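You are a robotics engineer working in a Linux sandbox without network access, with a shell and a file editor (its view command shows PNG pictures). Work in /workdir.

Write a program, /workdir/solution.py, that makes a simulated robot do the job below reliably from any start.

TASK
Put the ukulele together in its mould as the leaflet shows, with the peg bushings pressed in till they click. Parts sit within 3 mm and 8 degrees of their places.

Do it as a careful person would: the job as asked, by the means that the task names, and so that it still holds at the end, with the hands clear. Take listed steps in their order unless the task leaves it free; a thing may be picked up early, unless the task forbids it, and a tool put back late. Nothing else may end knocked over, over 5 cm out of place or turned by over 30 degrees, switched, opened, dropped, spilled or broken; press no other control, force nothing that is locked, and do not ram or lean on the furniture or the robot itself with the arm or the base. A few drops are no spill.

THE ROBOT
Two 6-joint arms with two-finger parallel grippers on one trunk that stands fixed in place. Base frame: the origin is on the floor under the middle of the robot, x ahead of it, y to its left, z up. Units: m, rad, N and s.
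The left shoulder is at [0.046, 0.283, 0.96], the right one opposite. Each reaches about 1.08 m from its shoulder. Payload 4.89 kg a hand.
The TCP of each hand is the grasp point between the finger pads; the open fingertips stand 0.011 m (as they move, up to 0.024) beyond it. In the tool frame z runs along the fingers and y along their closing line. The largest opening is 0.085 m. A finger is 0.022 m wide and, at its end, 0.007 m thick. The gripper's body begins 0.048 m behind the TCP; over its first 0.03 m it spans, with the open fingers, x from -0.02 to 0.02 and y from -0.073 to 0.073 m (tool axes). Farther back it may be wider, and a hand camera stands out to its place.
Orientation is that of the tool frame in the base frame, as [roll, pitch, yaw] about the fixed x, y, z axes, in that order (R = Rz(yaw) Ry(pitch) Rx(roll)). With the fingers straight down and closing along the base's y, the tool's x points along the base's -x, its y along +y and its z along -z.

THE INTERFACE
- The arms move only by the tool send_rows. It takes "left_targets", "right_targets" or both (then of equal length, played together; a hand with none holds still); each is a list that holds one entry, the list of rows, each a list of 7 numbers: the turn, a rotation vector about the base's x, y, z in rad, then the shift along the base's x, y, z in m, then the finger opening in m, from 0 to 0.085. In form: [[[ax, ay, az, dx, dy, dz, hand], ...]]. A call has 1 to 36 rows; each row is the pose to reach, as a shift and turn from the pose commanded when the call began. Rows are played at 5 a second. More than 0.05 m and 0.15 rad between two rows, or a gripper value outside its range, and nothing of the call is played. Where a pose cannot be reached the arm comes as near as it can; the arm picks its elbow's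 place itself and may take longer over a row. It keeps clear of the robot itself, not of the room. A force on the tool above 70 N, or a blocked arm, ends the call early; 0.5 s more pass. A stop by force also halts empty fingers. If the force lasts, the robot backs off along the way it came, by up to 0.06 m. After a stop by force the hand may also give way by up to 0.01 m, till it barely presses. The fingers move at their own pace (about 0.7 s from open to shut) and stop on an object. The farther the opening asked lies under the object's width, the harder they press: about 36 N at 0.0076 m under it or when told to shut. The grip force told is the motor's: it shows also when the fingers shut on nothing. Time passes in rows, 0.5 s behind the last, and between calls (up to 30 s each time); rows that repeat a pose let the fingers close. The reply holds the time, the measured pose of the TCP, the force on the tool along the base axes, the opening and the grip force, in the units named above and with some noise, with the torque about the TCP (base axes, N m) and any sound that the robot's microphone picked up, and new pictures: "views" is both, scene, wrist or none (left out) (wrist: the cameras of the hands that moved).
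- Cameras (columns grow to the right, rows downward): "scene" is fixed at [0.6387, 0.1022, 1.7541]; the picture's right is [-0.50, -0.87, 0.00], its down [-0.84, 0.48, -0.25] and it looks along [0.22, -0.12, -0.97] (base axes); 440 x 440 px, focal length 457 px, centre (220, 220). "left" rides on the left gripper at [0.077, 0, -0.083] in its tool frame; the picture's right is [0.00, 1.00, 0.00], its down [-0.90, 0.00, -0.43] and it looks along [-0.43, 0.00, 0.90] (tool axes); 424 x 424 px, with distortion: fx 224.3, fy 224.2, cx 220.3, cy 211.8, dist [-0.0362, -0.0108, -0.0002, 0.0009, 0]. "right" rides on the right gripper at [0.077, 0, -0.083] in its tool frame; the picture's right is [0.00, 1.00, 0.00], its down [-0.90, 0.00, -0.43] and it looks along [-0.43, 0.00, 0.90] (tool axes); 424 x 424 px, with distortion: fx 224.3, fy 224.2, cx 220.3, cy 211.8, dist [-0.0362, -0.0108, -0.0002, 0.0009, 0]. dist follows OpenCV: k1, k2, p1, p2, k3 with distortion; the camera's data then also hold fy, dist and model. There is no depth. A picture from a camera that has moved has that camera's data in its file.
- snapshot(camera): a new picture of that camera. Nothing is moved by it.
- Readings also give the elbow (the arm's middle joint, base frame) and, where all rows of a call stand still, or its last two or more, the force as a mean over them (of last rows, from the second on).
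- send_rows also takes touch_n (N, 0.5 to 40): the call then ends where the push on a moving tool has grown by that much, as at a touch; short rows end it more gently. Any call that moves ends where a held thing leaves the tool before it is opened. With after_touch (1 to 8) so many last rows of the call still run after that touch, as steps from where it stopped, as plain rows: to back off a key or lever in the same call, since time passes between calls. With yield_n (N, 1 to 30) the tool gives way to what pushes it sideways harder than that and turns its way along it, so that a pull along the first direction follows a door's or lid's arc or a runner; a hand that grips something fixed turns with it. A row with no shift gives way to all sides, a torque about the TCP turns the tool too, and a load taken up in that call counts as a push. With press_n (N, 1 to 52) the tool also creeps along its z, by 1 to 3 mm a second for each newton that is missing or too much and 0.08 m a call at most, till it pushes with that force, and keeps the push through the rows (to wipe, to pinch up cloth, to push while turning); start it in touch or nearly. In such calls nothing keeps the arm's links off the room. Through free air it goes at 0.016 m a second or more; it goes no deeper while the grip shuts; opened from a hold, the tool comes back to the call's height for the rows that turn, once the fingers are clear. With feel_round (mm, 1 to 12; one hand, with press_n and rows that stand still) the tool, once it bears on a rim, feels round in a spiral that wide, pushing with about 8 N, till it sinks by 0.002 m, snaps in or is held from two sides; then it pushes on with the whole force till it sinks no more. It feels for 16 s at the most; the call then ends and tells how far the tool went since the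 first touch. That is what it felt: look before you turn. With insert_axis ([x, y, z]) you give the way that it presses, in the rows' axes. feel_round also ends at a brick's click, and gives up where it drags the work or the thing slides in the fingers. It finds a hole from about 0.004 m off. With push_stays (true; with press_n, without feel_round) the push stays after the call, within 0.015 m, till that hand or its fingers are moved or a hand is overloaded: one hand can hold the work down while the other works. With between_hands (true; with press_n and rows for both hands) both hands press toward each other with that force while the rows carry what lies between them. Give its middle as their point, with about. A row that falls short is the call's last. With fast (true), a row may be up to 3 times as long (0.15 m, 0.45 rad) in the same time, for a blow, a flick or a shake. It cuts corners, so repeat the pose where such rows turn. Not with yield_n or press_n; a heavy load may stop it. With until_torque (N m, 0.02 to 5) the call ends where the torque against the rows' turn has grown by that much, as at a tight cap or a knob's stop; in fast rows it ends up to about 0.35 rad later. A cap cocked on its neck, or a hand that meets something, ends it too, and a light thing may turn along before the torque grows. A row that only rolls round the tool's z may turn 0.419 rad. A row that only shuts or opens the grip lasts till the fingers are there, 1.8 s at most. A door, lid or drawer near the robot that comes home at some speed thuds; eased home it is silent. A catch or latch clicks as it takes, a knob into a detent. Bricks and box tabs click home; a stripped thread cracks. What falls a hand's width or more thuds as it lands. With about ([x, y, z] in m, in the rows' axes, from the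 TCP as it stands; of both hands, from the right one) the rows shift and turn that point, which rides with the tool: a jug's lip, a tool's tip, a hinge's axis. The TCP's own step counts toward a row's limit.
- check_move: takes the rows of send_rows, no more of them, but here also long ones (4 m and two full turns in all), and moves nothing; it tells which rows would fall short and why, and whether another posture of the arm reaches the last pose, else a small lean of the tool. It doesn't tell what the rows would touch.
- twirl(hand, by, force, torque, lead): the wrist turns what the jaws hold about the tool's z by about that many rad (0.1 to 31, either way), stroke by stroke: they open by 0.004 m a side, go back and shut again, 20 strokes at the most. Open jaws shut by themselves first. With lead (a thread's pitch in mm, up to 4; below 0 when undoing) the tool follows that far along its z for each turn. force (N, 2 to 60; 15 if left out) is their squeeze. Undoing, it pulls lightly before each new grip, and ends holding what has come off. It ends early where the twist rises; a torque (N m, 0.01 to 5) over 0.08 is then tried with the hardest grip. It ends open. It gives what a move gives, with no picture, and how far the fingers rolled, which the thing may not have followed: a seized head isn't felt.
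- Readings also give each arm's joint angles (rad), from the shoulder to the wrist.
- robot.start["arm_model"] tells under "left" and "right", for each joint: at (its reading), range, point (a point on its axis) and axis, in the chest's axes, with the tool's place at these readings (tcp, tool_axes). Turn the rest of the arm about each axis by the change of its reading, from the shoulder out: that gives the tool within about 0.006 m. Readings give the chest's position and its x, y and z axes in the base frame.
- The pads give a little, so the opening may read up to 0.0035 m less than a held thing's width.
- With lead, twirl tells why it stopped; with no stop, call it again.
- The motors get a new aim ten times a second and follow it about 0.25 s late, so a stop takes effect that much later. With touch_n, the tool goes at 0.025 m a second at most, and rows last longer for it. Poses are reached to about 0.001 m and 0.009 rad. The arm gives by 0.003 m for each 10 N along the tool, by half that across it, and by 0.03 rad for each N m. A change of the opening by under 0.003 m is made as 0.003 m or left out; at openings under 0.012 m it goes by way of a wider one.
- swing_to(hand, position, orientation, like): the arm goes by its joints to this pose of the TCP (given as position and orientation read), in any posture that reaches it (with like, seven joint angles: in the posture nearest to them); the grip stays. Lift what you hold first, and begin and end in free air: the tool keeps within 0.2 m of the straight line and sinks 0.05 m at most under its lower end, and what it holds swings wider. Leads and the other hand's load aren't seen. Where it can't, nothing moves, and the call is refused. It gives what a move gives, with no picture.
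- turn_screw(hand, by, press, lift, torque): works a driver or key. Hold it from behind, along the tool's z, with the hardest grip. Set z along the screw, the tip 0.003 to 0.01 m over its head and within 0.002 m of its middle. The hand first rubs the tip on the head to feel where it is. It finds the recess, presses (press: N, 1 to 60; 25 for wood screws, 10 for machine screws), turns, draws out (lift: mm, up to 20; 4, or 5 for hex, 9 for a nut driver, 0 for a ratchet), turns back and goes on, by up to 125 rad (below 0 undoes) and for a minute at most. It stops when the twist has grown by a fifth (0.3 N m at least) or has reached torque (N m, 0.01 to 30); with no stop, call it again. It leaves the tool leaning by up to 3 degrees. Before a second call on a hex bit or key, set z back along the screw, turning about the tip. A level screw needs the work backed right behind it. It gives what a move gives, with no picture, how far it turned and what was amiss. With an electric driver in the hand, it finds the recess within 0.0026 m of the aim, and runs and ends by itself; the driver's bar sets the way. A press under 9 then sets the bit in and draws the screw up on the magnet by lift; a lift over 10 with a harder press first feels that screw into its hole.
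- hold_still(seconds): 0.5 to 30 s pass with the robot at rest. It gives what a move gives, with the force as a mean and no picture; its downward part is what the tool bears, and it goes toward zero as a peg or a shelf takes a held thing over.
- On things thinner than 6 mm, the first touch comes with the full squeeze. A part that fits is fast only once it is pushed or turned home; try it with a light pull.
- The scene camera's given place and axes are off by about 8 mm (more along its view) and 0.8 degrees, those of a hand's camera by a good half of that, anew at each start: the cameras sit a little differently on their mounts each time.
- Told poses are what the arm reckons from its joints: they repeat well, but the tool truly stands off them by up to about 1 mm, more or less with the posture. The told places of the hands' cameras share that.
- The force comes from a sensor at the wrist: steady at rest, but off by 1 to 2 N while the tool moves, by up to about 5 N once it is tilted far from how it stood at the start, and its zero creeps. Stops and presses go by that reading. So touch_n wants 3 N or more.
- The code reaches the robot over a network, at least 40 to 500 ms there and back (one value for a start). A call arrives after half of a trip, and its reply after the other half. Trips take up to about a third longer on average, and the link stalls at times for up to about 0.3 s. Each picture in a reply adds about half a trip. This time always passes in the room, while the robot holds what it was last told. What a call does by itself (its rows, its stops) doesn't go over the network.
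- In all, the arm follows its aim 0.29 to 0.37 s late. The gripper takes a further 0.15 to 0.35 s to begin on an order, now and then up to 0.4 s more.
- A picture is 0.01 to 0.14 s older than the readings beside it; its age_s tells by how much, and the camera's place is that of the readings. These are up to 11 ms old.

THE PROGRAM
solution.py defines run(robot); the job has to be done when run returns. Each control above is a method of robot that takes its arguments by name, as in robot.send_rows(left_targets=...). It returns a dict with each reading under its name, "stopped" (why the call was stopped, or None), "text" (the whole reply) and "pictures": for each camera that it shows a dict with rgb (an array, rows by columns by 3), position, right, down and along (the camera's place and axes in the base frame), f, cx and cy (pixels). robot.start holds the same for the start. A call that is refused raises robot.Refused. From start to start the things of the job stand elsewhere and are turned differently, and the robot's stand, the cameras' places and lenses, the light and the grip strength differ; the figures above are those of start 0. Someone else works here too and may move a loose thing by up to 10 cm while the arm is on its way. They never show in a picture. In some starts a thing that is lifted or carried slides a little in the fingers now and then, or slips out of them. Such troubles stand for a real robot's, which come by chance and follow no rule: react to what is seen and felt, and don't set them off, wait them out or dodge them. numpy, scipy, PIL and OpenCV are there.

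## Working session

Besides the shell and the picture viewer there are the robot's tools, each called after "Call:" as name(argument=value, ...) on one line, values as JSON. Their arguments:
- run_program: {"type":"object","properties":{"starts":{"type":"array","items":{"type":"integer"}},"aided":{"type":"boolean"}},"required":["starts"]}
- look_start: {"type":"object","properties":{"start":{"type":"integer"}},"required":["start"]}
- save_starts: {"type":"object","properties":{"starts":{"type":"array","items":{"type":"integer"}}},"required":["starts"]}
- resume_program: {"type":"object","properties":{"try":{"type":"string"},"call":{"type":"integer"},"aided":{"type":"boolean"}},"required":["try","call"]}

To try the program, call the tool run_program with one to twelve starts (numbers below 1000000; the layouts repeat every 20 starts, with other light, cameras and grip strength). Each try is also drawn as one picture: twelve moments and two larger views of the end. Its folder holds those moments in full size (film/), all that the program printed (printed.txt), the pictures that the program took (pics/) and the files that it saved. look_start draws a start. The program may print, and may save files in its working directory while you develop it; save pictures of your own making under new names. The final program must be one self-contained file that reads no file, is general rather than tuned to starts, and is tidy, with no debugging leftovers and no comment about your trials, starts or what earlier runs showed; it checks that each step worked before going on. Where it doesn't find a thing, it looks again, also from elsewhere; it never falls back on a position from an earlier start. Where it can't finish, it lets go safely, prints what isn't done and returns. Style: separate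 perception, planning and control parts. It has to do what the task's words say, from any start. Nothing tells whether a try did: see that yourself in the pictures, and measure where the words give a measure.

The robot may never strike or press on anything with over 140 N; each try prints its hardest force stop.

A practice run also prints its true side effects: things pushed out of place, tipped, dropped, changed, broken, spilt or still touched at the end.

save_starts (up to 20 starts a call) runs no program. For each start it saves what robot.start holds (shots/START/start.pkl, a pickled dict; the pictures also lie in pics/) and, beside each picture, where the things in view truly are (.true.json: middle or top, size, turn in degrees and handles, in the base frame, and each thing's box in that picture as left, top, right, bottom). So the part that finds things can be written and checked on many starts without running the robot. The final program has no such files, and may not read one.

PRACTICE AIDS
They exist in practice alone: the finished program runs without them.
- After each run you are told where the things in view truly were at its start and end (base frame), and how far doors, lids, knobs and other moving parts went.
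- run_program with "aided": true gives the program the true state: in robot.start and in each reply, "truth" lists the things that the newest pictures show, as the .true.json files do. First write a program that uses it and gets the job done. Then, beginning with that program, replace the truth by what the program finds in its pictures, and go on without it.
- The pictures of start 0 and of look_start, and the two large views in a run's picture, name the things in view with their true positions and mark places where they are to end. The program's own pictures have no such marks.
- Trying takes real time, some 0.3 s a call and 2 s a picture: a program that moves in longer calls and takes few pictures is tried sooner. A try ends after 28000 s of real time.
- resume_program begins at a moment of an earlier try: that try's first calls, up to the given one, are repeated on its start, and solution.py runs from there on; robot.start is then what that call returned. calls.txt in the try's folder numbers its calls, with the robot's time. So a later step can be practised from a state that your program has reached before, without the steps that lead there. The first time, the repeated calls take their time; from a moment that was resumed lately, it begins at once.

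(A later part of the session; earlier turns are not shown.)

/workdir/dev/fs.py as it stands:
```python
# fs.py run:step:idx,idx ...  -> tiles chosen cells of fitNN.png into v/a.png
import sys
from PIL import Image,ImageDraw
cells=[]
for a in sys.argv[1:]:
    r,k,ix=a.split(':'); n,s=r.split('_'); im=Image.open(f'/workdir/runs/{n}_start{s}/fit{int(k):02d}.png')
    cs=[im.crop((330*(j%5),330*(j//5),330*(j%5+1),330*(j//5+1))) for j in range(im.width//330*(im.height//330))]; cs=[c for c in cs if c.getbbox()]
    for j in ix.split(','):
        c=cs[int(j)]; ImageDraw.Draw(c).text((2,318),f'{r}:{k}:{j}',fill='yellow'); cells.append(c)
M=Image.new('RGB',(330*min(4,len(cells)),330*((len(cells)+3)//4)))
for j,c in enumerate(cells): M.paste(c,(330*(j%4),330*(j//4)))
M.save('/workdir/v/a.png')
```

```bash
cd /workdir/dev; python fs.py 046_222:14:3,4,5,6,7,8,9,10 2>&1 | tail -2; sed -n 1,254p src/e_kit.py
```

```text
@dataclass(eq=False)
class Pinch:
    """Where a part may be held (mm). Without a closing line it is round and any will do.

    'depth' is how far below the point the fingers reach, 'gap' how much wider they come.
    A part is put in only by a pinch that holds it 'steady'. In the fingers it is best
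    seen at 'sight' degrees from its upright.
    """
    point: tuple
    closing: np.ndarray | None
    width: float
    depth: float = 0.0
    gap: float = 9.0
    cost: float = 0.0
    steady: bool = True
    sight: float = 0.0


@dataclass(eq=False)
class Kind:
    """The drawing of a part, with its underside at z = 0.

    'rests' are the heights (mm) above the bench at which it may stand, 'pocket' is how deep it
    stands in the tray, 'turns' the number of ways round that it fits (0: any) and 'grain' the
    mesh (mm) on which it is searched. 'slant' is how far (degrees) it may lie from level,
    and 'likeness' the share of its edges that has to show. It is laid out on its 'stand'.
    'falls' are the turns by which it may fall over; then it is held by its 'side_pinches'.
    'in_hand', 'bare' and 'fallen' are its looks between the fingers, out of its pocket and on its side.
    """
    name: str
    shape: Shape
    pieces: list
    pinches: list = field(default_factory=list)
    rests: tuple = (0,)
    pocket: float = 0.0
    turns: int = 1
    grain: float = 3.0
    slant: float = 0.1
    likeness: float = 0.5
    stand: "Kind | None" = None
    falls: tuple = ()
    side_pinches: list = field(default_factory=list)
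    is_round: bool = False
    is_shiny: bool = False
    in_hand: Shape | None = None
    bare: Shape | None = None
    fallen: Shape | None = None

    def __post_init__(self):
        self.corners = np.concatenate(self.pieces)
        self.middle = (self.corners.min(0) + self.corners.max(0)) / 2
        self.radius = np.linalg.norm(self.corners - self.middle, axis=1).max()
        self.lies = [turn(vector) for vector in (0 * Z, *self.falls)]
        self.is_long = self.radius > 0.05

    def look(self, pose):
        """The edges that the part shows in this pose, whatever it lies on."""
        if pose.tilt < 0.7:
            return (self.bare or self.shape).on_any_ground
        return (self.fallen or Shape(Silhouette(self.pieces, EITHER, self.grain))).on_any_ground


def mirrored(points):
    return np.r_[points, np.asarray(points)[::-1] * (1, -1)]


# The mould, the body, the soundboard and the neck share their x and y: x runs from the neck
# joint toward the tail.
WAIST = np.array([(0.55, 0), (0.71, 15), (1.87, 31.88), (4.93, 42.54), (12.63, 53.31), (25.27, 61.23),
                  (42, 64.15), (59.9, 61.59), (77.88, 55.55), (94.01, 52.26), (110.41, 55.45),
                  (130.38, 66.26), (152.04, 77.89), (178, 82.15), (202.09, 77.72), (220.28, 65.27),
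                  (232.86, 46.37), (239.81, 22.25), (240.28, 0)]) * (1, -1)
HEAD = np.array([(-289.14, 0), (-285.5, 10.18), (-281.48, 20), (-276.96, 25.92), (-266, 28.06),
                 (-240, 27.83), (-217.96, 26.29), (-209.62, 24.26), (-204.59, 20)]) * (1, -1)
PEG_PLACES = [(x, y) for x in (-260.8, -223.85) for y in (15, -15)]
NOTCHES = [(42.88, 61), (178.81, 79)]
BRACE_SECTION = (7, 11.7)
NECK_DOWELS = (-170.62, -14.66)
PIN_ROW = (21, 7, -7, -21)
BOARD, NEST, REST, RIM = 12, 37.1, 51.7, 64.3
NECK_TOP, HEAD_TOP, BRIDGE_TOP, PIN_DOT = 52.1, 49.25, 8.5, 30.3


def draw_mould():
    side, lining, inner = curve(WAIST, 3.0), curve(WAIST, 2.0), curve(WAIST, 7.5)
    outlines = [box(x, y, 16.5, 7.05, NEST, DARKER) for x, y in PEG_PLACES]
    outlines += [
        box(-242.33, 0, 77.2, 60.5, NEST, LIGHTER, pitch=5, margin=4),
        Outline([(23.5, -45), (23.5, 45)], RIM, LIGHTER, closed=False, pitch=4),
        Outline([(227.5, 35), (227.5, -35)], RIM, LIGHTER, closed=False, pitch=4),
        *both_sides([(12.7, 0), (12.7, -9.7), (0, -7)], RIM, LIGHTER, pitch=1.5, margin=1.5)]
    for stretch in (lining[4:21], lining[25:60], lining[64:]):
        outlines += both_sides(stretch, RIM, LIGHTER, pitch=99)
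    for x, y in NOTCHES:
        for cheek in ([(x - 3.75, -y), (x - 3.75, 4 - y)], [(x + 3.75, 4 - y), (x + 3.75, -y)]):
            outlines += both_sides(cheek, RIM, LIGHTER, pitch=1, margin=0.5)
    pieces = [block(-158, 0, 274, 71, 0, BOARD),
              prism(mirrored([(-21, -35), (-13, -84), (128, -94), (257, -94)]), 0, BOARD),
              block(-242.33, 0, 77.2, 60.5, BOARD, NEST), block(-159, 0, 24, 32, BOARD, REST),
              prism(mirrored(side[side[:, 0] < 24]), BOARD, RIM),
              prism(mirrored(side[side[:, 0] > 227]), BOARD, RIM)]
    for y in (-1, 1):
        pieces += [prism(np.r_[side[k:k + 5], inner[k:k + 5]] * (1, y), BOARD, RIM) for k in range(16, 80, 4)]
        pieces += [turned((7, BOARD), (7, 74), x=x, y=y * out) for x, out in ((11.5, 58), (95, 56.5), (221, 72))]
    return Kind("mould", Shape(*outlines), pieces)


def draw_base_board():
    """What shows of the mould beside the neck."""
    return Shape(*both_sides([(-195, -35.2), (-23, -35.2)], BOARD, PALER, facing="none", pitch=4),
                 *both_sides([(-20.5, -40), (-14, -80)], BOARD, PALER, facing="none"),
                 *both_sides([(-11, -84.2), (20, -84.2)], BOARD, PALER, facing="none", pitch=3))


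def draw_hollow():
    """The open body as it shows from afar: dark red inside its pale lining."""
    inner = curve(WAIST, 7.5, 36)
    inner = mirrored(inner[(inner[:, 0] > 23.5) & (inner[:, 0] < 228)])
    return Kind("body", Shape(Outline(inner, RIM, REDDER + DARKER, pitch=9)), [prism(inner, 0, RIM)], grain=4)


def stand_pieces(span, length, height):
    """Two rails and the low bar that joins them."""
    return [block(x, 0, 10, length, 0, height) for x in (-span / 2, span / 2)] + [block(0, 0, span - 10, 18, 0, 4)]


def draw_soundboard():
    side = curve(WAIST)
    shape = Shape(ring(82.8, 0, 43.3, 2.5, DARKER, count=40),
                  *[ring(164.3, y, 4.8, 2.5, DARKER, count=10) for y in PIN_ROW],
                  *both_sides(side[3:], 2.5, LIGHTER, pitch=99, facing="none"),
                  *both_sides([(13.4, 0), (13.4, -10.56), (0, -7.75)], 2.5, LIGHTER, pitch=2, margin=1.5, facing="none"))
    hole = np.array([82.8, 0])
    sectors = [np.r_[side[a:b + 1:3], side[[b]], hole + 21.5 * unit(side[[a, b]] - hole)]
               for a, b in ((0, 18), (18, 36), (36, 57), (57, 89))]
    pieces = [prism(sector * (1, y), 0, 2.5) for sector in sectors for y in (-1, 1)]
    pieces += [turned((3, 2.5), (3, 7), x=158.75, y=y) for y in (-30, 30)]

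    def across_hole(places, cost, steady):
        spans = hole - mirrored(side[places])
        return [Pinch((*(hole - span / 2 - 10.5 * unit(span)), 1.25), np.r_[unit(span), 0], np.linalg.norm(span) - 21,
                      8, 12, cost, steady) for span in spans]

    pinches = across_hole(slice(8, 12), 0, True) + across_hole(slice(14, 48, 5), 5, False)
    riser = Kind("riser", Shape(), [piece - 4 * MM * X for piece in stand_pieces(147, 84, 12)])
    return Kind("soundboard", shape, pieces, pinches, rests=(12, 0), stand=riser)


def dowel(x, y, foot):
    """A round-topped locating pin."""
    sections = [(3 * np.cos(angle), foot + 3.2 + 1.5 * np.sin(angle)) for angle in (0, 0.4, 0.8, 1.2, 1.5)]
    return Silhouette([turned((3, foot), *sections, x=x, y=y)], -REDDER, 0.8)


def draw_neck_top():
    """What the fretboard is lined up with."""
    return Shape(*[dowel(x, 0, NECK_TOP) for x in NECK_DOWELS],
                 *both_sides([(-190, -18.08), (-5, -22.4)], NECK_TOP, REDDER, facing="none", pitch=8))


def draw_nut_slot():
    """What the nut is lined up with: the fretboard's end."""
    return Shape(Outline([(-114.5, 17), (-114.5, -17)], 4.7, DARKER - REDDER, closed=False, pitch=1.5),
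                 *both_sides([(-113, -18), (-45, -19.65)], 4.7, EITHER, facing="none", pitch=3))


def draw_neck():
    head = curve(HEAD, count=30)
    shape = Shape(*[ring(x, y, 8.3, HEAD_TOP, DARKER) for x, y in PEG_PLACES],
                  *[dowel(x, 0, NECK_TOP) for x in NECK_DOWELS],
                  *both_sides([(-190, -18.06), (0, -22.54), (0, -6), (12.07, -8.5), (12.07, 0)], NECK_TOP, REDDER,
                              facing="none", pitch=3),
                  *both_sides(head, HEAD_TOP, REDDER, facing="none", pitch=99))
    pieces = [prism(mirrored(head[::3]), 37, HEAD_TOP), block(-197.3, 0, 3.6, 35, NECK_TOP, NECK_TOP + 3),
              prism(mirrored([(-205, -18), (0, -22.54)]), 32, NECK_TOP),
              block(-20, 0, 40, 43, 0, NECK_TOP), block(6, 0, 12, 17, 0, NECK_TOP)]
    pinches = [Pinch((x, 0, NECK_TOP - 6), Y, 45 + x * 0.047, 10, 14) for x in (-115, -100)]
    cradle = [block(-21.5, 0, 24, 66, 0, 37), *[block(-21.5, y, 24, 11, 0, 46) for y in (-27.5, 27.5)]]
    return Kind("neck", shape, pieces, pinches, slant=0.4, stand=Kind("cradle", Shape(), cradle))


def draw_fretboard():
    corners = mirrored([(-114.5, -17.96), (114.5, -23.51)])
    shape = Shape(Outline(corners, 4.7, REDDER, facing="none", pitch=4),
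                  *[ring(x, 0, 4.6, 4.7, LIGHTER, count=10) for x in (-35.67, -6.63, 31.15, 81.22)],
                  *[ring(x, 0, 3.5, 4.7, DARKER, count=8) for x in (-95.3, 60.68)])
    pinches = [Pinch((x, 0, 3), Y, 41.5 + x * 0.048, 3.2, 12, abs(x) / 40, abs(x) < 30) for x in range(-80, 81, 20)]
    marks = np.linspace(*corners[:2], 9)
    slices = [prism(mirrored(marks[k:k + 2]), 0, 5) for k in range(8)]
    return Kind("fretboard", shape, slices, pinches, rests=(12, 0), grain=2, falls=(X * np.pi / 2, -X * np.pi / 2),
                stand=Kind("riser", Shape(), stand_pieces(140, 29, 12)))


def draw_bridge():
    body = block(0, 0, 24, 70, 0, BRIDGE_TOP)
    shape = Shape(Silhouette([body], REDDER, 2.5), box(-6, 0, 3.53, 50.7, BRIDGE_TOP, DARKER, pitch=3),
                  *[ring(5.55, y, 5.1, BRIDGE_TOP, DARKER - REDDER, count=10) for y in PIN_ROW],
                  *[ring(0, y, 3.5, BRIDGE_TOP, DARKER - REDDER, count=8) for y in (-30, 30)])
    pinches = [Pinch((0, 0, 5.5), X, 24, 4.2), Pinch((0, 0, 5.5), Y, 70, 4.2)]
    return Kind("bridge", shape, [body], pinches, rests=(0, 14), grain=1.5, falls=(Y * np.pi / 2, -Y * np.pi / 2, Y * np.pi),
                side_pinches=[Pinch((x, 0, 4.25), Y, 70, steady=False) for x in (-8, 0, 8)])


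def draw_bar(name, width, length, height, pinch):
    body = block(0, 0, width, length, 0, height)
    return Kind(name, Shape(Silhouette([body], PALER, width / 2.5)), [body], [pinch], rests=(11, 0), pocket=3, turns=2,
                grain=1.2, falls=(Y * np.pi / 2,), in_hand=Shape(Silhouette([body], EITHER, width / 8)),
                side_pinches=[Pinch((0, 0, height - 3), Y, length, steady=False)])


def draw_brace(name, length):
    width, height = BRACE_SECTION
    body = block(0, 0, width, length, 0, height)
    sides = np.array([X, -X, Z, -Z])
    faces = [Silhouette([body[(body - body.mean(0)) @ side > 0]], PALER, 2.5) for side in sides]

    def nearest_face(eye):
        return faces[np.argmax(sides @ eye)](eye)

    places = [y for y in np.arange(-60, 61, 10) if abs(y) < length / 2 - 12]
    pinches = [Pinch((0, y, z), closing, across, depth, cost=abs(y) / 20, steady=abs(y) < 25)
               for y in places for z, closing, across, depth in ((8, X, width, 5), (height / 2, Z, height, 2.6))]
    shape = Shape(nearest_face, Silhouette([body], WARMER, 5))
    slices = [block(0, y, width, length / 8, 0, height) for y in (np.arange(8) - 3.5) * length / 8]
    return Kind(name, shape, slices, pinches, rests=(8, 4, 0), turns=2, grain=2, slant=0.4, falls=(Y * np.pi / 2,),
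                in_hand=Shape(Silhouette([body], EITHER, 0.9)), fallen=shape)


def draw_peg():
    pieces = [block(0, 0, 16, 6.4, 0, 14.8), turned((13.1, 15.2), (13.1, 26.2)), turned((5, 26.2), (5, 49.7))]
    gleam = [block(0, 0, 14.3, 5.5, 0, 13.8), turned((11.4, 14.4), (11.4, 25.7)), turned((2.8, 25.7), (2.8, 50))]
    shape = Shape(Silhouette(pieces[1:], EITHER), ring(0, 0, 13.1, 26.2, WARMER), ring(0, 0, 3, 49.7, LIGHTER, count=8))
    in_hand = Shape(arc_toward_eye(ring(0, 0, 13, 26.2, EITHER, count=32), -0.75),
                    Silhouette([turned((4.9, 26.2), (4.9, 48.2), (3.6, 48.8))], EITHER, 0.9))
    flats = [Pinch((0, 0, 20), heading(angle), 12.7, 7) for angle in np.arange(15, 180, 30) * DEG]
    return Kind("tuning peg", shape, pieces, flats, rests=(5,), pocket=9, turns=2, grain=1.2,
                falls=(X * np.pi / 2, Y * np.pi / 2), is_round=True, is_shiny=True, in_hand=in_hand,
                bare=Shape(Silhouette(pieces, EITHER), *shape.outlines[1:]), fallen=Shape(Silhouette(gleam, EITHER)),
                side_pinches=[Pinch((0, 0, 42), X, 5), Pinch((0, 0, 42), Y, 5)])


def draw_bushing():
    pieces = [turned((7.8, 0), (7.8, 6.8)), turned((12.4, 6.8), (12.4, 9.7))]
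    shape = Shape(Silhouette(pieces, PALER), ring(0, 0, 5.6, 9.7, DARKER, count=12))
    return Kind("peg bushing", shape, pieces, [Pinch((0, 0, 8.2), None, 12.4, 3.5, 7)], rests=(14, 0), turns=0, grain=1.2,
                falls=(X * 71 * DEG, unit(X + Y) * np.pi), is_round=True, is_shiny=True,
                side_pinches=[Pinch((0, 0, 8.2), X, 12.4, steady=False), Pinch((0, 0, 2.5), X, 7.8, steady=False)])


def draw_pin():
    egg = [(7.8 * np.sqrt(1 - t * t), 25.5 + 5.5 * t) for t in (-0.85, -0.7, -0.4, 0, 0.4, 0.7, 0.88)]
    pieces = [turned((2.4, 0), (4, 1.3), (4.5, 21)), turned(*egg)]
```

View /workdir/v/a.png

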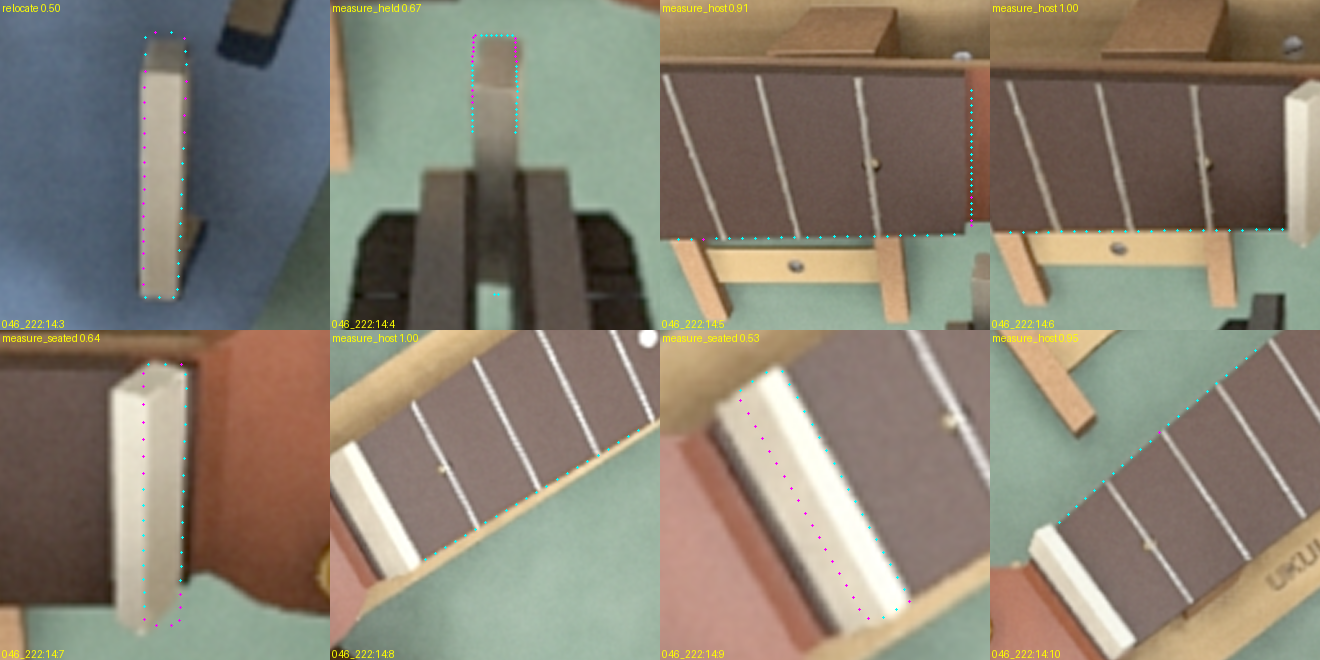

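```bash
cd /workdir/dev; for d in ../runs/04[2-6]_*; do awk -v n=${d##*t} '/^STEP/{k=$2} /FORCED/{f=1} /SLIP/{if(!f)print n,k,$0; f=0}' $d/trace.txt; done | sed -E 's/ +/ /g' | cut -c1-90; for d in ../runs/04[3-6]_*; do awk -v n=${d##*t} '/^STEP/{k=$2} k==15&&/measure_seated/{s=s" "$(NF-1)} k==15&&/^   lower/{s=s" |"$2" "$NF} END{if(s)print n,s}' $d/trace.txt; done
```

```text
161 7 SLIP neck after 2.8 s [ 0.4 14. 46.4] call 384
164 2 SLIP soundboard after 6.0 s [ 91.6 -179.4 67.5] call 147
167 8 SLIP peg bushing after 5.7 s [-11.3 209.1 6.5] call 372
171 14 SLIP nut after 2.4 s [-15.5 -27.7 6.7] call 688
171 14 SLIP nut after 9.7 s [-17.8 -15.7 5.6] call 706
179 1 SLIP long brace after 2.1 s [-33.4 -23.3 43.3] call 135
179 1 SLIP long brace after 11.1 s [-275.2 108.1 18.2] call 152
179 3 SLIP tuning peg after 2.7 s [46.8 18.8 45.6] call 208
182 2 SLIP soundboard after 2.7 s [ 30.9 -60.2 49.1] call 138
182 2 SLIP soundboard after 2.3 s [ 11.1 -22.4 47.5] call 154
182 8 SLIP peg bushing after 3.3 s [ 5.3 104.5 5. ] call 265
182 11 SLIP peg bushing after 11.6 s [ 18.8 449.3 22.7] call 363
182 14 SLIP nut after 2.4 s [27.2 53.1 9.5] call 446
182 16 SLIP bridge pin after 4.1 s [ 30.4 -123.4 15.6] call 493
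185 2 SLIP soundboard after 2.5 s [ 17.9 -35.4 44.6] call 151
185 2 SLIP soundboard after 24.2 s [ 198.3 -348.5 64.8] call 178
185 8 SLIP peg bushing after 11.8 s [ 71.5 376.4 22.7] call 294
191 1 SLIP long brace after 7.4 s [-178.7 -108. 21.2] call 104
187 5 SLIP tuning peg after 4.9 s [ 67.9 114.1 54.1] call 216
192 7 SLIP neck after 2.0 s [17.8 -8.7 34.9] call 219
192 10 SLIP peg bushing after 1.7 s [-0.4 0. 11. ] call 368
203 3 SLIP tuning peg after 2.5 s [44.2 18.4 6.2] call 194
206 2 SLIP soundboard after 3.1 s [ 25.7 -49.7 46.5] call 186
206 11 SLIP peg bushing after 4.9 s [172.5 -11.2 31.5] call 507
206 15 SLIP saddle after 3.3 s [85.7 7.9 58.6] call 798
209 14 SLIP nut after 3.4 s [ 63.6 -73.9 -5.8] call 438
209 17 SLIP bridge pin after 4.1 s [ 63.8 -100.2 19.3] call 540
210 0 SLIP short brace after 8.3 s [-238.9 -105.6 22.7] call 79
210 9 SLIP peg bushing after 9.9 s [ 3.3 371.7 21.9] call 336
211 0 SLIP short brace after 83.2 s [1021.5 270.5 786.9] call 30
211 8 SLIP peg bushing after 11.6 s [ 68.2 383.6 10.5] call 395
211 13 SLIP bridge after 11.8 s [-117.3 353.4 -27.6] call 832
213 6 SLIP tuning peg after 1.4 s [-0.1 0.1 5.6] call 350
214 11 SLIP peg bushing after 2.8 s [-2.7 67.5 13.2] call 487
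214 11 SLIP peg bushing after 4.4 s [142.6 -9.9 37.8] call 560
214 12 SLIP fretboard after 4.8 s [-56.4 -72.5 5.4] call 677
214 16 SLIP bridge pin after 5.3 s [ 119.3 -104.9 68.3] call 966
217 0 SLIP short brace after 7.3 s [-204. -64.1 22.6] call 113
219 2 SLIP soundboard after 4.2 s [-11.1 27.6 20.1] call 245
221 0 SLIP short brace after 295.4 s [996.3 334.7 787.3] call 102
221 12 SLIP fretboard after 2.4 s [27.7 43.4 26.7] call 506
224 16 SLIP bridge pin after 5.2 s [-75.5 88.9 -1.6] call 679
180  |True 1.41] a1.00
182  |True 0.04] a1.00
185  |True 1.26] a0.75
191  |True 0.08] a1.00
194  |True -0.09] a1.00
187  |True 0.51] a1.00
199  |True 0.31] a1.00
203  |True 0.35] a1.00
209  |True 0.21] a0.88
211  |True -0.27] a1.00
212  |True 1.95] a0.90
216  a0.81 a0.83 a0.83
217  |True 0.74] a1.00
219  |True 0.67] a1.00
221  |True 0.93] a1.00
222  |True -0.23] a1.00
223  |True 0.73] a0.75
224  |True 1.11] a0.75
```

```bash
cd /workdir/dev; cat src/o_grips.py
```

```text
RELEASE_GAP = 6 * MM
STEP_BACK = 0.022


@dataclass(eq=False)
class Grip:
    """A way to hold a part: the pinch, the tool's pose in the part's frame and a cost for a poor bite."""
    pinch: Pinch
    tool: Pose
    cost: float = 0.0

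    def __post_init__(self):
        self.point, self.width = np.array(self.pinch.point) * MM, self.pinch.width * MM
        self.opening = min(self.width + self.pinch.gap * MM, WIDEST)
        self.slack = min(self.width + RELEASE_GAP, WIDEST)

    def lean(self, pose):
        return np.arccos(-0.999999 * (pose.R[2] @ self.tool.R[:, 2]))

    def suits(self, pose):
        """Whether, with the part in this pose, the tool comes from above and closes about level."""
        _, across, along = pose.R[2] @ self.tool.R
        return along < -0.45 and abs(across) < 0.25

    @cached_property
    def awkwardness(self):
        """Low if, with the part upright, the tool stands steeply and the camera has the best view of it."""
        sight = np.arccos(unit(self.tool(CAMERA_MOUNT.p) - self.point)[2]) / DEG
        return ((sight - self.pinch.sight) / 20) ** 2 + (self.lean(Pose()) / (30 * DEG)) ** 2 + self.pinch.cost + self.cost


@dataclass
class Plan:
    """Which hand takes a part to the goal and how; if the other hand fetches it, with what grip and where they meet."""
    side: str
    grip: Grip
    goal: Pose
    fetch: Grip | None = None
    meeting: Pose | None = None


@dataclass
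class Sweep:
    """Which hand slides a part along the bench, by what poses, and whether it drags it by its top."""
    side: str
    poses: list
    drags: bool


def other_side(side):
    return "left" if side == "right" else "right"


def closing_lines(pinch):
    if pinch.closing is None:
        return [heading(angle) for angle in np.arange(0, 360, 15) * DEG]
    return [pinch.closing, -pinch.closing]


def pinching(point, R, width, depth):
    """The tool pose that has the point well inside the pads, whose lowest corner is depth under it."""
    inset = min(depth / (abs(R[2, 0]) + abs(R[2, 2])), FINGER_WIDTH / 2)
    return Pose(point - R @ [-np.sign(R[2, 0]) * (FINGER_WIDTH / 2 - inset), 0, fingertip(width) - inset], R)


def grips_from_above(kind, pose, shallow=1.0):
    """All usual grips by which the part may be taken as it lies."""
    for pinch in kind.pinches:
        point = pose(np.array(pinch.point) * MM)
        for closing in closing_lines(pinch):
            across = pose.R @ closing
            if abs(across[2]) < (0.5 if kind.is_long else 0.2):
                down = unit(across * across[2] - Z)
                for lean in np.arange(-46, 47, 4) * DEG:
                    along = turn(across * lean) @ down
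                    R = np.c_[cross(across, along), across, along]
                    tool = pinching(point, R, pinch.width * MM, pinch.depth * shallow * MM)
                    yield Grip(pinch, pose.inv @ tool)


@lru_cache(maxsize=None)
def side_grips(kind):
    """The grips from all round that a part which has fallen over is turned by. The pads touch only its pinch."""
    grips = []
    for pinch in kind.side_pinches:
        point, width = np.array(pinch.point) * MM, pinch.width * MM
        for across, angle, x, inset in product(closing_lines(pinch), np.arange(0, 360, 5) * DEG,
                                               (0, 5.5, -5.5, 8.5, -8.5), (4, 2) if kind.is_round else (4, 2, 1)):
            along = turn(across * angle) @ -Z
            R = np.c_[cross(across, along), across, along]
            tool = Pose(point - R @ [x * MM, 0, fingertip(width) - inset * MM], R)
            body = tool.inv(part_cloud(kind))
            wide = body[np.abs(body[:, 1]) > width / 2 + 0.3 * MM]
            if not np.any((np.abs(wide[:, 0]) < FINGER_WIDTH / 2 + 0.5 * MM) & (wide[:, 2] < fingertip(width) + 0.5 * MM)):
                grips.append(Grip(pinch, tool, 6 / inset + abs(x) / 10))
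    return grips


def contact(points, opening):
    """How the pads meet points in the tool's frame: their middle and width, the lesser bite and how askew it is."""
    insets = np.minimum(FINGER_WIDTH / 2 - np.abs(points[:, 0]), fingertip(opening) - points[:, 2])
    points, insets = points[insets > -1.2 * MM], insets[insets > -1.2 * MM]
    low, high = points[:, 1].min(initial=1), points[:, 1].max(initial=-1)
    if high - low < 2.5 * MM:
        return 0, 0, 0, 0
    sides = points[:, 1] < low + 0.8 * MM, points[:, 1] > high - 0.8 * MM
    x, y, z = points[sides[1]].mean(0) - points[sides[0]].mean(0)
    return (low + high) / 2, high - low, min(insets[side].max() for side in sides), np.hypot(x, z) / y


def rough_closings(kind, pose):
    """Closing lines along the part's axes, level or partly tilted with them, and for a short part all level ones."""
    lines = [unit(axis * (1, 1, share)) for axis in pose.R.T if abs(axis[2]) < 0.75
             for share in ((0, 0.4, 0.7) if abs(axis[2]) > 0.15 else (0,))]
    lines += [] if kind.is_long else [heading(angle) for angle in np.arange(0, 180, 15) * DEG]
    return lines + [-line for line in lines]


def rough_grips(kind, pose, relief):
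    """Grips by any two opposite sides or corners, as deep as there is room. They get a part out of a tight spot."""
    points, gap = pose(cloud(kind.pieces, 1.2 * MM + kind.radius / 100)), 5
    for across, share in product(rough_closings(kind, pose), (0, 0.2, -0.2, 0.38, -0.38)):
        up = unit(Z - across * across[2])
        frame = Pose(pose(kind.middle), np.c_[cross(across, up), across, up])
        along, _, heights = frame.inv(points).T
        place = share * np.ptp(along)
        heights = heights[np.abs(along - place) < 5 * MM]
        if not len(heights) or 0 < abs(place) < 6 * MM:
            continue
        depth = np.clip(np.ptp(heights) - 0.7 * MM, MM, 0.02)
        point = frame(np.array([place, 0, heights.max() - 0.3 * depth]))
        for lean in np.arange(-45, 46, 6) * DEG:
            along = turn(across * lean) @ -up
            R = np.c_[cross(across, along), across, along]
            middle, width, _, _ = contact(pinching(point, R, 0, 0.7 * depth).inv(points), 0)
            if 0 < width < WIDEST - gap * MM:
                pinch = Pinch(pose.inv(point + across * middle) / MM, across @ pose.R, width / MM, gap=gap, steady=False)
                tool = pinching(point + across * middle, R, width, 0.7 * depth)
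                tool = tool.shifted(up / up[2] * max(0.0, overlap(tool, (width, width + gap * MM), relief) + 0.2 * MM))
                middle, _, bite, skew = contact(tool.inv(points), width)
                if bite > 0.8 * MM and skew < 0.7 and abs(middle) < 2 * MM:
                    yield Grip(pinch, pose.inv @ tool, 5 * abs(share) + 6 * MM / min(bite, 4 * MM) + 6 * skew)


def pinched(grip, tool):
    """The tool's pose in the part's frame once the closing pads have centred and squared the part."""
    R = tool.R
    if grip.pinch.closing is not None:
        R = turn_between(R[:, 1], grip.tool.R[:, 1]) @ R
    lever = tool.inv(grip.point) * (1, 0, 1)
    return Pose(grip.point - R @ lever, R)


def stepped_back(tool, rise, back=STEP_BACK):
    """The pose from which the camera sees what was between the fingers."""
    return tool.shifted(way_out(tool) * rise - back * ahead(tool))


def backed(tool, distance):
    return tool.shifted(-tool.R[:, 2] * distance)


def overlap(tool, openings, relief, own=None, room=4):
    """How much higher the hand has to stay to clear the relief; infinite if it meets the part's own."""
    most = -np.inf
    for opening in openings:
        fingers, rest = map(tool, hand_cloud(round(opening / MM)))
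        if own and own.clearance(rest, room) < room * MM:
            return np.inf
        most = max(most, 0.4 * MM - relief.clearance(fingers, 1), room * MM - relief.clearance(rest, room))
    return most


def strain(model, tool, rise, reserve=1.0):
    """How far the wrist is from its usual spin; infinite if this pose or the view of it is out of reach."""
    if not model.reaches(tool, tool.shifted(way_out(tool) * rise), stepped_back(tool, rise + 0.01), reserve=reserve):
        return np.inf
    return 0.4 * abs(model.posture(tool)[5] + 2.6)


def seats_of(step, host):
    """The poses that the part may take in its host."""
    turns = step.kind.turns or 24
    return [host @ step.seat @ Pose(R=turn(Z * 2 * np.pi * k / turns)) for k in range(turns)]


def crowding(relief, places):
    """How much stands about each place that is higher than it."""
    return sum(weight * np.clip(relief.height(places, margin) - places[..., 2], 0, most)
               for margin, most, weight in ((15, 0.02, 15), (30, 0.003, 300), (45, 0.04, 4), (80, 0.04, 3)))


def free_place(bench, relief, model):
    """The most open place on the bench that is near to an arm."""
    places = bench.places(np.arange(-370, 240, 10), np.arange(-255, -100, 10))
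    return places[np.argmin(crowding(relief, places) + np.linalg.norm(places - model.base, axis=1))]


def landing(kind, pose, ground):
    """How a part that is slid to this pose comes to lie: flat if it is borne all round, else as it is; None if it can't."""
    flat = laid_flat(kind, pose, ground)
    points = flat(part_cloud(kind))
    gaps = points[:, 2] - ground.height(points, -1)
    x, y, _ = (points[gaps < gaps.min() + 2.5 * MM] - flat(kind.middle)).T
    angles = np.sort(np.arctan2(y, x))
    if np.diff(np.r_[angles, angles[0] + 2 * np.pi]).max() < 160 * DEG:
        return flat.shifted(-Z * gaps.min())
    return pose if ground.clearance(pose(part_cloud(kind)), -2) > -2.5 * MM else None


def finger_ways(thing, step, drags):
    """Tool poses by which the shut fingers push a part from behind, or drag it by the middle or the front of its top."""
    way = unit(step)
    frame = Pose(thing.middle * (1, 1, 0), np.c_[way, cross(Z, way), Z])
    points = frame.inv(thing.pose(part_cloud(thing.kind)))
    if drags:
        fore = points[points[:, 0] > points[:, 0].max() - min(thing.kind.radius / 3, 0.016)]
        places = [np.zeros(2)] * (not thing.kind.is_long) + [(fore.min(0) + fore.max(0))[:2] / 2]
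    else:
        places = [np.array([points[np.abs(points[:, 1]) < 8 * MM, 0].min(), 0])]
    angles = np.arange(0, 360, 45) * DEG
    for place in places:
        distances = np.linalg.norm(points[:, :2] - place, axis=1)
        near = points[distances < distances.min() + 5 * MM, 2]
        for lean, azimuth, spin in product((5, 15, 25, 35, 45), angles, angles):
            R = leaning(azimuth, lean * DEG) @ turn(Z * spin)
            tips = hand_cloud(0)[0] @ R.T
            foot = tips[tips[:, 2] < tips[:, 2].min() + 0.5 * MM].mean(0)
            front = np.max((tips - foot)[tips[:, 2] - foot[2] < np.ptp(near) + MM] @ way)
            start = np.r_[place, near.max() - MM] if drags else np.r_[place - (front + 2 * MM, 0), near.min() + 1.2 * MM]
            yield Pose(frame(start) - foot, R)


class Planner:
    """Chooses how a part is held, so that the hand fits both where it lies and where it goes."""

    def __init__(self, bench, models, thing, step, host):
        self.bench, self.models, self.thing, self.kind, self.step = bench, models, thing, thing.kind, step
        self.seats = seats_of(step, host)
        self.relief, self.tried = bench.relief(without=thing), bench.tried(thing)
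        self.own, self.own_seated = (Relief(bench.floor, Thing(self.kind, pose).pieces) for pose in (thing.pose, self.seats[0]))
        for name in ("grips", "taking", "seating", "direct", "onward"):
            setattr(self, name, lru_cache(maxsize=None)(getattr(self, name)))

    def grips(self, pose):
        """Groups of the grips that may take the part in this pose, the likelier first."""
        usual = [list(grips_from_above(self.kind, pose, shallow)) for shallow in (1.0, 0.7)]
        return usual * (self.kind in BRACES or pose.tilt < 0.6) + [[grip for grip in side_grips(self.kind) if grip.suits(pose)]]

    def repeats(self, tool):
        """How often the tool has gone for the part in about this pose, in vain."""
        return sum(np.all(np.less(tool.apart(other), (8 * MM, 25 * DEG))) for other in self.tried)

    def taking(self, side, grip, pose):
        """The cost of taking the part in this pose. A pose that is only planned needs more reach to spare."""
        tool, is_here = pose @ grip.tool, pose is self.thing.pose
        cost = strain(self.models[side], tool, 0.045, 1 if is_here else 3)
        if cost < np.inf and overlap(tool, (grip.width, grip.opening), self.relief, self.own if is_here else None) <= 0:
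            return cost + 4 * is_here * self.repeats(tool)
        return np.inf

    def seating(self, side, grip):
        """The cost and the seat for the easiest way to put the part in with this grip."""
        if grip.lean(Pose()) > 61 * DEG or not grip.pinch.steady:
            return np.inf, None
        costs = [strain(self.models[side], seat @ grip.tool, self.step.entry * MM + 0.02) for seat in self.seats]
        for cost, seat in sorted(zip(costs, self.seats), key=lambda entry: entry[0]):
            if (cost < np.inf
                    and overlap(seat @ grip.tool, (grip.width, grip.slack), self.relief, self.own_seated) <= self.step.early * MM
                    and (self.kind not in BRACES or plan_rocking(self.models[side], self.kind, seat.shifted(X * 3 * MM), grip))):
                return cost + grip.awkwardness, seat
        return np.inf, None

    def direct(self, pose):
        """The best plan that takes the part from this pose to its seat, or None."""
        best, lowest = None, np.inf
        for grips in self.grips(pose):
            for grip, side in product(sorted(grips, key=lambda grip: grip.awkwardness), self.models):
                if grip.pinch.steady and grip.lean(Pose()) < 61 * DEG and grip.awkwardness < lowest:
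                    if (cost := self.taking(side, grip, pose)) < lowest:
                        effort, seat = self.seating(side, grip)
                        if cost + effort < lowest:
                            best, lowest = Plan(side, grip, seat), cost + effort
            if best:
                return best
        return self.two_handed(pose) if self.kind in BRACES else None

    def two_handed(self, pose):
        """A plan in which one hand fetches the part and hands it to the other."""
        upright = list(grips_from_above(self.kind, Pose()))
        for side in ("right", "left"):
            firsts = [(cost, grip) for grip in self.grips(pose)[0] if (cost := self.taking(other_side(side), grip, pose)) < np.inf]
            seconds = [(*self.seating(side, grip), grip) for grip in upright if firsts]
            pairs = [(a + b, fetch, grip, seat) for a, fetch in firsts for b, seat, grip in seconds
                     if b < np.inf and abs(fetch.point[1] - grip.point[1]) > 0.035]
            for _, fetch, grip, seat in sorted(pairs, key=lambda pair: pair[0]):
                if hands_apart(fetch, grip) and (meeting := self.meeting(side, fetch, grip)):
                    return Plan(side, grip, seat, fetch, meeting)
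        return None

    def meeting(self, side, fetch, grip):
        """A pose for the part low over the bench's front at which both hands reach it from above."""
        left, right = (grip, fetch) if side == "left" else (fetch, grip)
        across = Y * np.sign(left.point[1] - right.point[1])
        up = -unit((fetch.tool.R[:, 2] + grip.tool.R[:, 2]) * (1, 0, 1))
        bulk = np.concatenate([part_cloud(self.kind), *(way.tool(points) for way in (fetch, grip) for points in hand_cloud(24))])
        for place, yaw in product(self.bench.places((-200, -120, -40), (-205,)), np.array([0, 15, -15, 30, -30]) * DEG):
            pose = clear_of(self.relief, Pose(place, turn(Z * yaw) @ np.array([cross(across, up), across, up])), bulk, 7 * MM)
            if max(strain(self.models[side], pose @ grip.tool, 0.06, 3),
                   strain(self.models[other_side(side)], pose @ fetch.tool, 0.06, 3)) < np.inf:
                return pose
        return None

    @cached_property
    def clearings(self):
        """Frames on the open bench, turned all ways."""
        yaws = np.array([0, 180, 90, 270, *range(30, 360, 90), *range(60, 360, 90)]) * DEG + self.bench.mould.yaw
        places = [free_place(self.bench, self.relief, model) for model in self.models.values()]
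        return [Pose.level(place, yaw) for place, yaw in product(places, yaws)]

    @cached_property
    def stops(self):
        """Poses in which the part may be set down on its way: on its stand, across a rail or on the open bench."""
        kind, bench = self.kind, self.bench
        if kind.stand:
            return [bench.homes[kind]] if kind in bench.homes else []
        lies = [R for R in kind.lies if R[2, 2] > -0.5 and (R[2, 2] < 0.5 or kind not in (PEG, PIN))]
        lies += [turn(X * np.pi / 2)] * (kind is BUSHING)
        rails = [riser.pose @ Pose.level(rail.mean(0) * (1, 1, 2) - 0.02 * Y, yaw * DEG)
                 for riser in bench.of_kind(SOUNDBOARD.stand, False) * (kind in BARS)
                 for rail, yaw in product(riser.kind.pieces[:2], (-90, 90))]
        return [frame @ standing(kind, 0, R) for R, frame in product(lies, rails + self.clearings)]

    def setting(self, side, grip, stop):
        """The cost of setting the part down at a stop. Unless it is to stand there, it may fall a little."""
        tool = stop @ grip.tool
        if not grip.suits(stop) or strain(self.models[side], tool, 0.03, 2) == np.inf:
            return np.inf
        fall = max(0.0, overlap(tool, (grip.width, grip.slack), self.relief))
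        return fall / (2 * MM) if fall < (2 * MM if stop.tilt < 0.1 else 12 * MM) else np.inf

    def transfer(self, pose, stop, more=()):
        """The best plan that takes the part from this pose to a stop, or None. It may use more than the usual grips."""
        best, lowest = None, np.inf
        grips = [(grip.cost + grip.pinch.cost + (grip.lean(pose) ** 2 + grip.lean(stop) ** 2) / 0.3, grip)
                 for grips in (*self.grips(pose), more) for grip in grips if grip.suits(stop)]
        for (cost, grip), side in product(sorted(grips, key=lambda entry: entry[0]), self.models):
            if cost < lowest and self.taking(side, grip, pose) < np.inf:
                if (cost := cost + self.setting(side, grip, stop)) < lowest:
                    best, lowest = Plan(side, grip, stop), cost
        return best

    def onward(self, pose, stages, more=()):
        """The first move of a way to the seat by so many stops, or None."""
        if not stages:
            return self.direct(pose)
        return next((plan for stop in self.stops if stop is not pose and self.onward(stop, stages - 1)
                     and (plan := self.transfer(pose, stop, more))), None)

    def dumps(self):
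        """Poses in open places in which the part may be let go: more upright than it is, or about as it lies."""
        kind, here = self.kind, self.thing.pose
        if kind.stand:
            righted = turn(unit(cross(here.R[:, 2], Z)) * min(here.tilt, 13 * DEG)) @ here.R
            frames = [Pose.level(home(kind.middle * (1, 1, 0)), home.yaw - here.yaw) for home in self.stops]
        else:
            righted, frames = laid_flat(kind, here, self.relief).R, self.clearings
        return ([stop for stop in self.stops if stop.tilt < here.tilt - 1]
                + [frame @ standing(kind, 0, R) for R, frame in product((righted, here.R), frames)])

    def detour(self):
        """A plan that sets the part down on its way; failing that, anyhow in an open place."""
        here = self.thing.pose
        if plan := self.onward(here, 1):
            return plan
        rough = tuple(grip for grip in rough_grips(self.kind, here, self.relief)
                      if any(self.taking(side, grip, here) < np.inf for side in self.models))
        return (self.onward(here, 1, rough) or self.onward(here, 2, rough)
                or next(filter(None, (self.transfer(here, stop, rough) for stop in self.dumps())), None))

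    def slides(self):
        """The steps by which the part can be slid, best first: to where it can be taken, and toward open ground."""
        kind, here, relief = self.kind, self.thing.pose, self.relief
        points, ranked = here(part_cloud(kind)), []
        points = points[points[:, 2] > relief.height(points) - 2.5 * MM]
        for angle, length in product(np.arange(0, 360, 15) * DEG + self.bench.mould.yaw, (0.025, 0.045, 0.075)):
            step = heading(angle) * length
            front = points[self.own.height(points + unit(step) * 6 * MM) < self.bench.floor + 0.5 * MM]
            if not len(front) or relief.clearance(front + np.linspace(0, step, 16)[:, None]) < -2.5 * MM:
                continue
            pose = landing(kind, here.shifted(step), relief)
            if pose and pose(kind.middle)[2] > self.thing.middle[2] - 0.02 and not self.bench.is_cluttered(pose(kind.middle)):
                can_take = any(self.taking(side, grip, pose) < np.inf
                               for grips in self.grips(pose) for grip in grips[::3] for side in self.models)
                low = np.r_[pose(kind.middle)[:2], pose(kind.corners)[:, 2].min() + MM]
                ranked.append((crowding(relief, low) + step[0] + 5 * (not can_take), step))
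        return [step for _, step in sorted(ranked, key=lambda entry: entry[0])]

    def sweep(self):
        """A way to slide the part to a better place, or None. After vain tries, other directions come first."""
        if self.kind.pocket and not self.thing.astray:
            return None
        sides = sorted(self.models, key=lambda side: np.linalg.norm(self.models[side].base - self.thing.middle))
        steps = self.slides()[:12]
        tries = len(self.tried)
        for step, drags, side in product(steps[tries // 2:] + steps[:tries // 2], (False, True), sides):
            for start in finger_ways(self.thing, step, drags):
                poses = [start] + straight(start, start.shifted(step), 0.004)
                if (not self.repeats(start) and self.models[side].reaches(start, poses[-1], start.shifted(Z * 0.03))
                        and all(overlap(pose, (0,), self.relief, room=2) <= 0 for pose in poses[::2] + poses[-1:])):
                    return Sweep(side, poses, drags)
        return None


def hands_apart(fetch, grip):
    """Whether two hands that hold one part stay clear of each other as they come and go."""
    giver, taker = (np.concatenate(hand_cloud(round(way.opening / MM) + 6)) for way in (fetch, grip))
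    tree, taker = cKDTree(fetch.tool(giver[::7])), grip.tool(taker)
    if tree.query(taker[::7], distance_upper_bound=0.02)[0].min() < 0.016:
        return False
    return cKDTree(fetch.tool(giver)).query(taker, distance_upper_bound=0.02)[0].min() > 0.016
```

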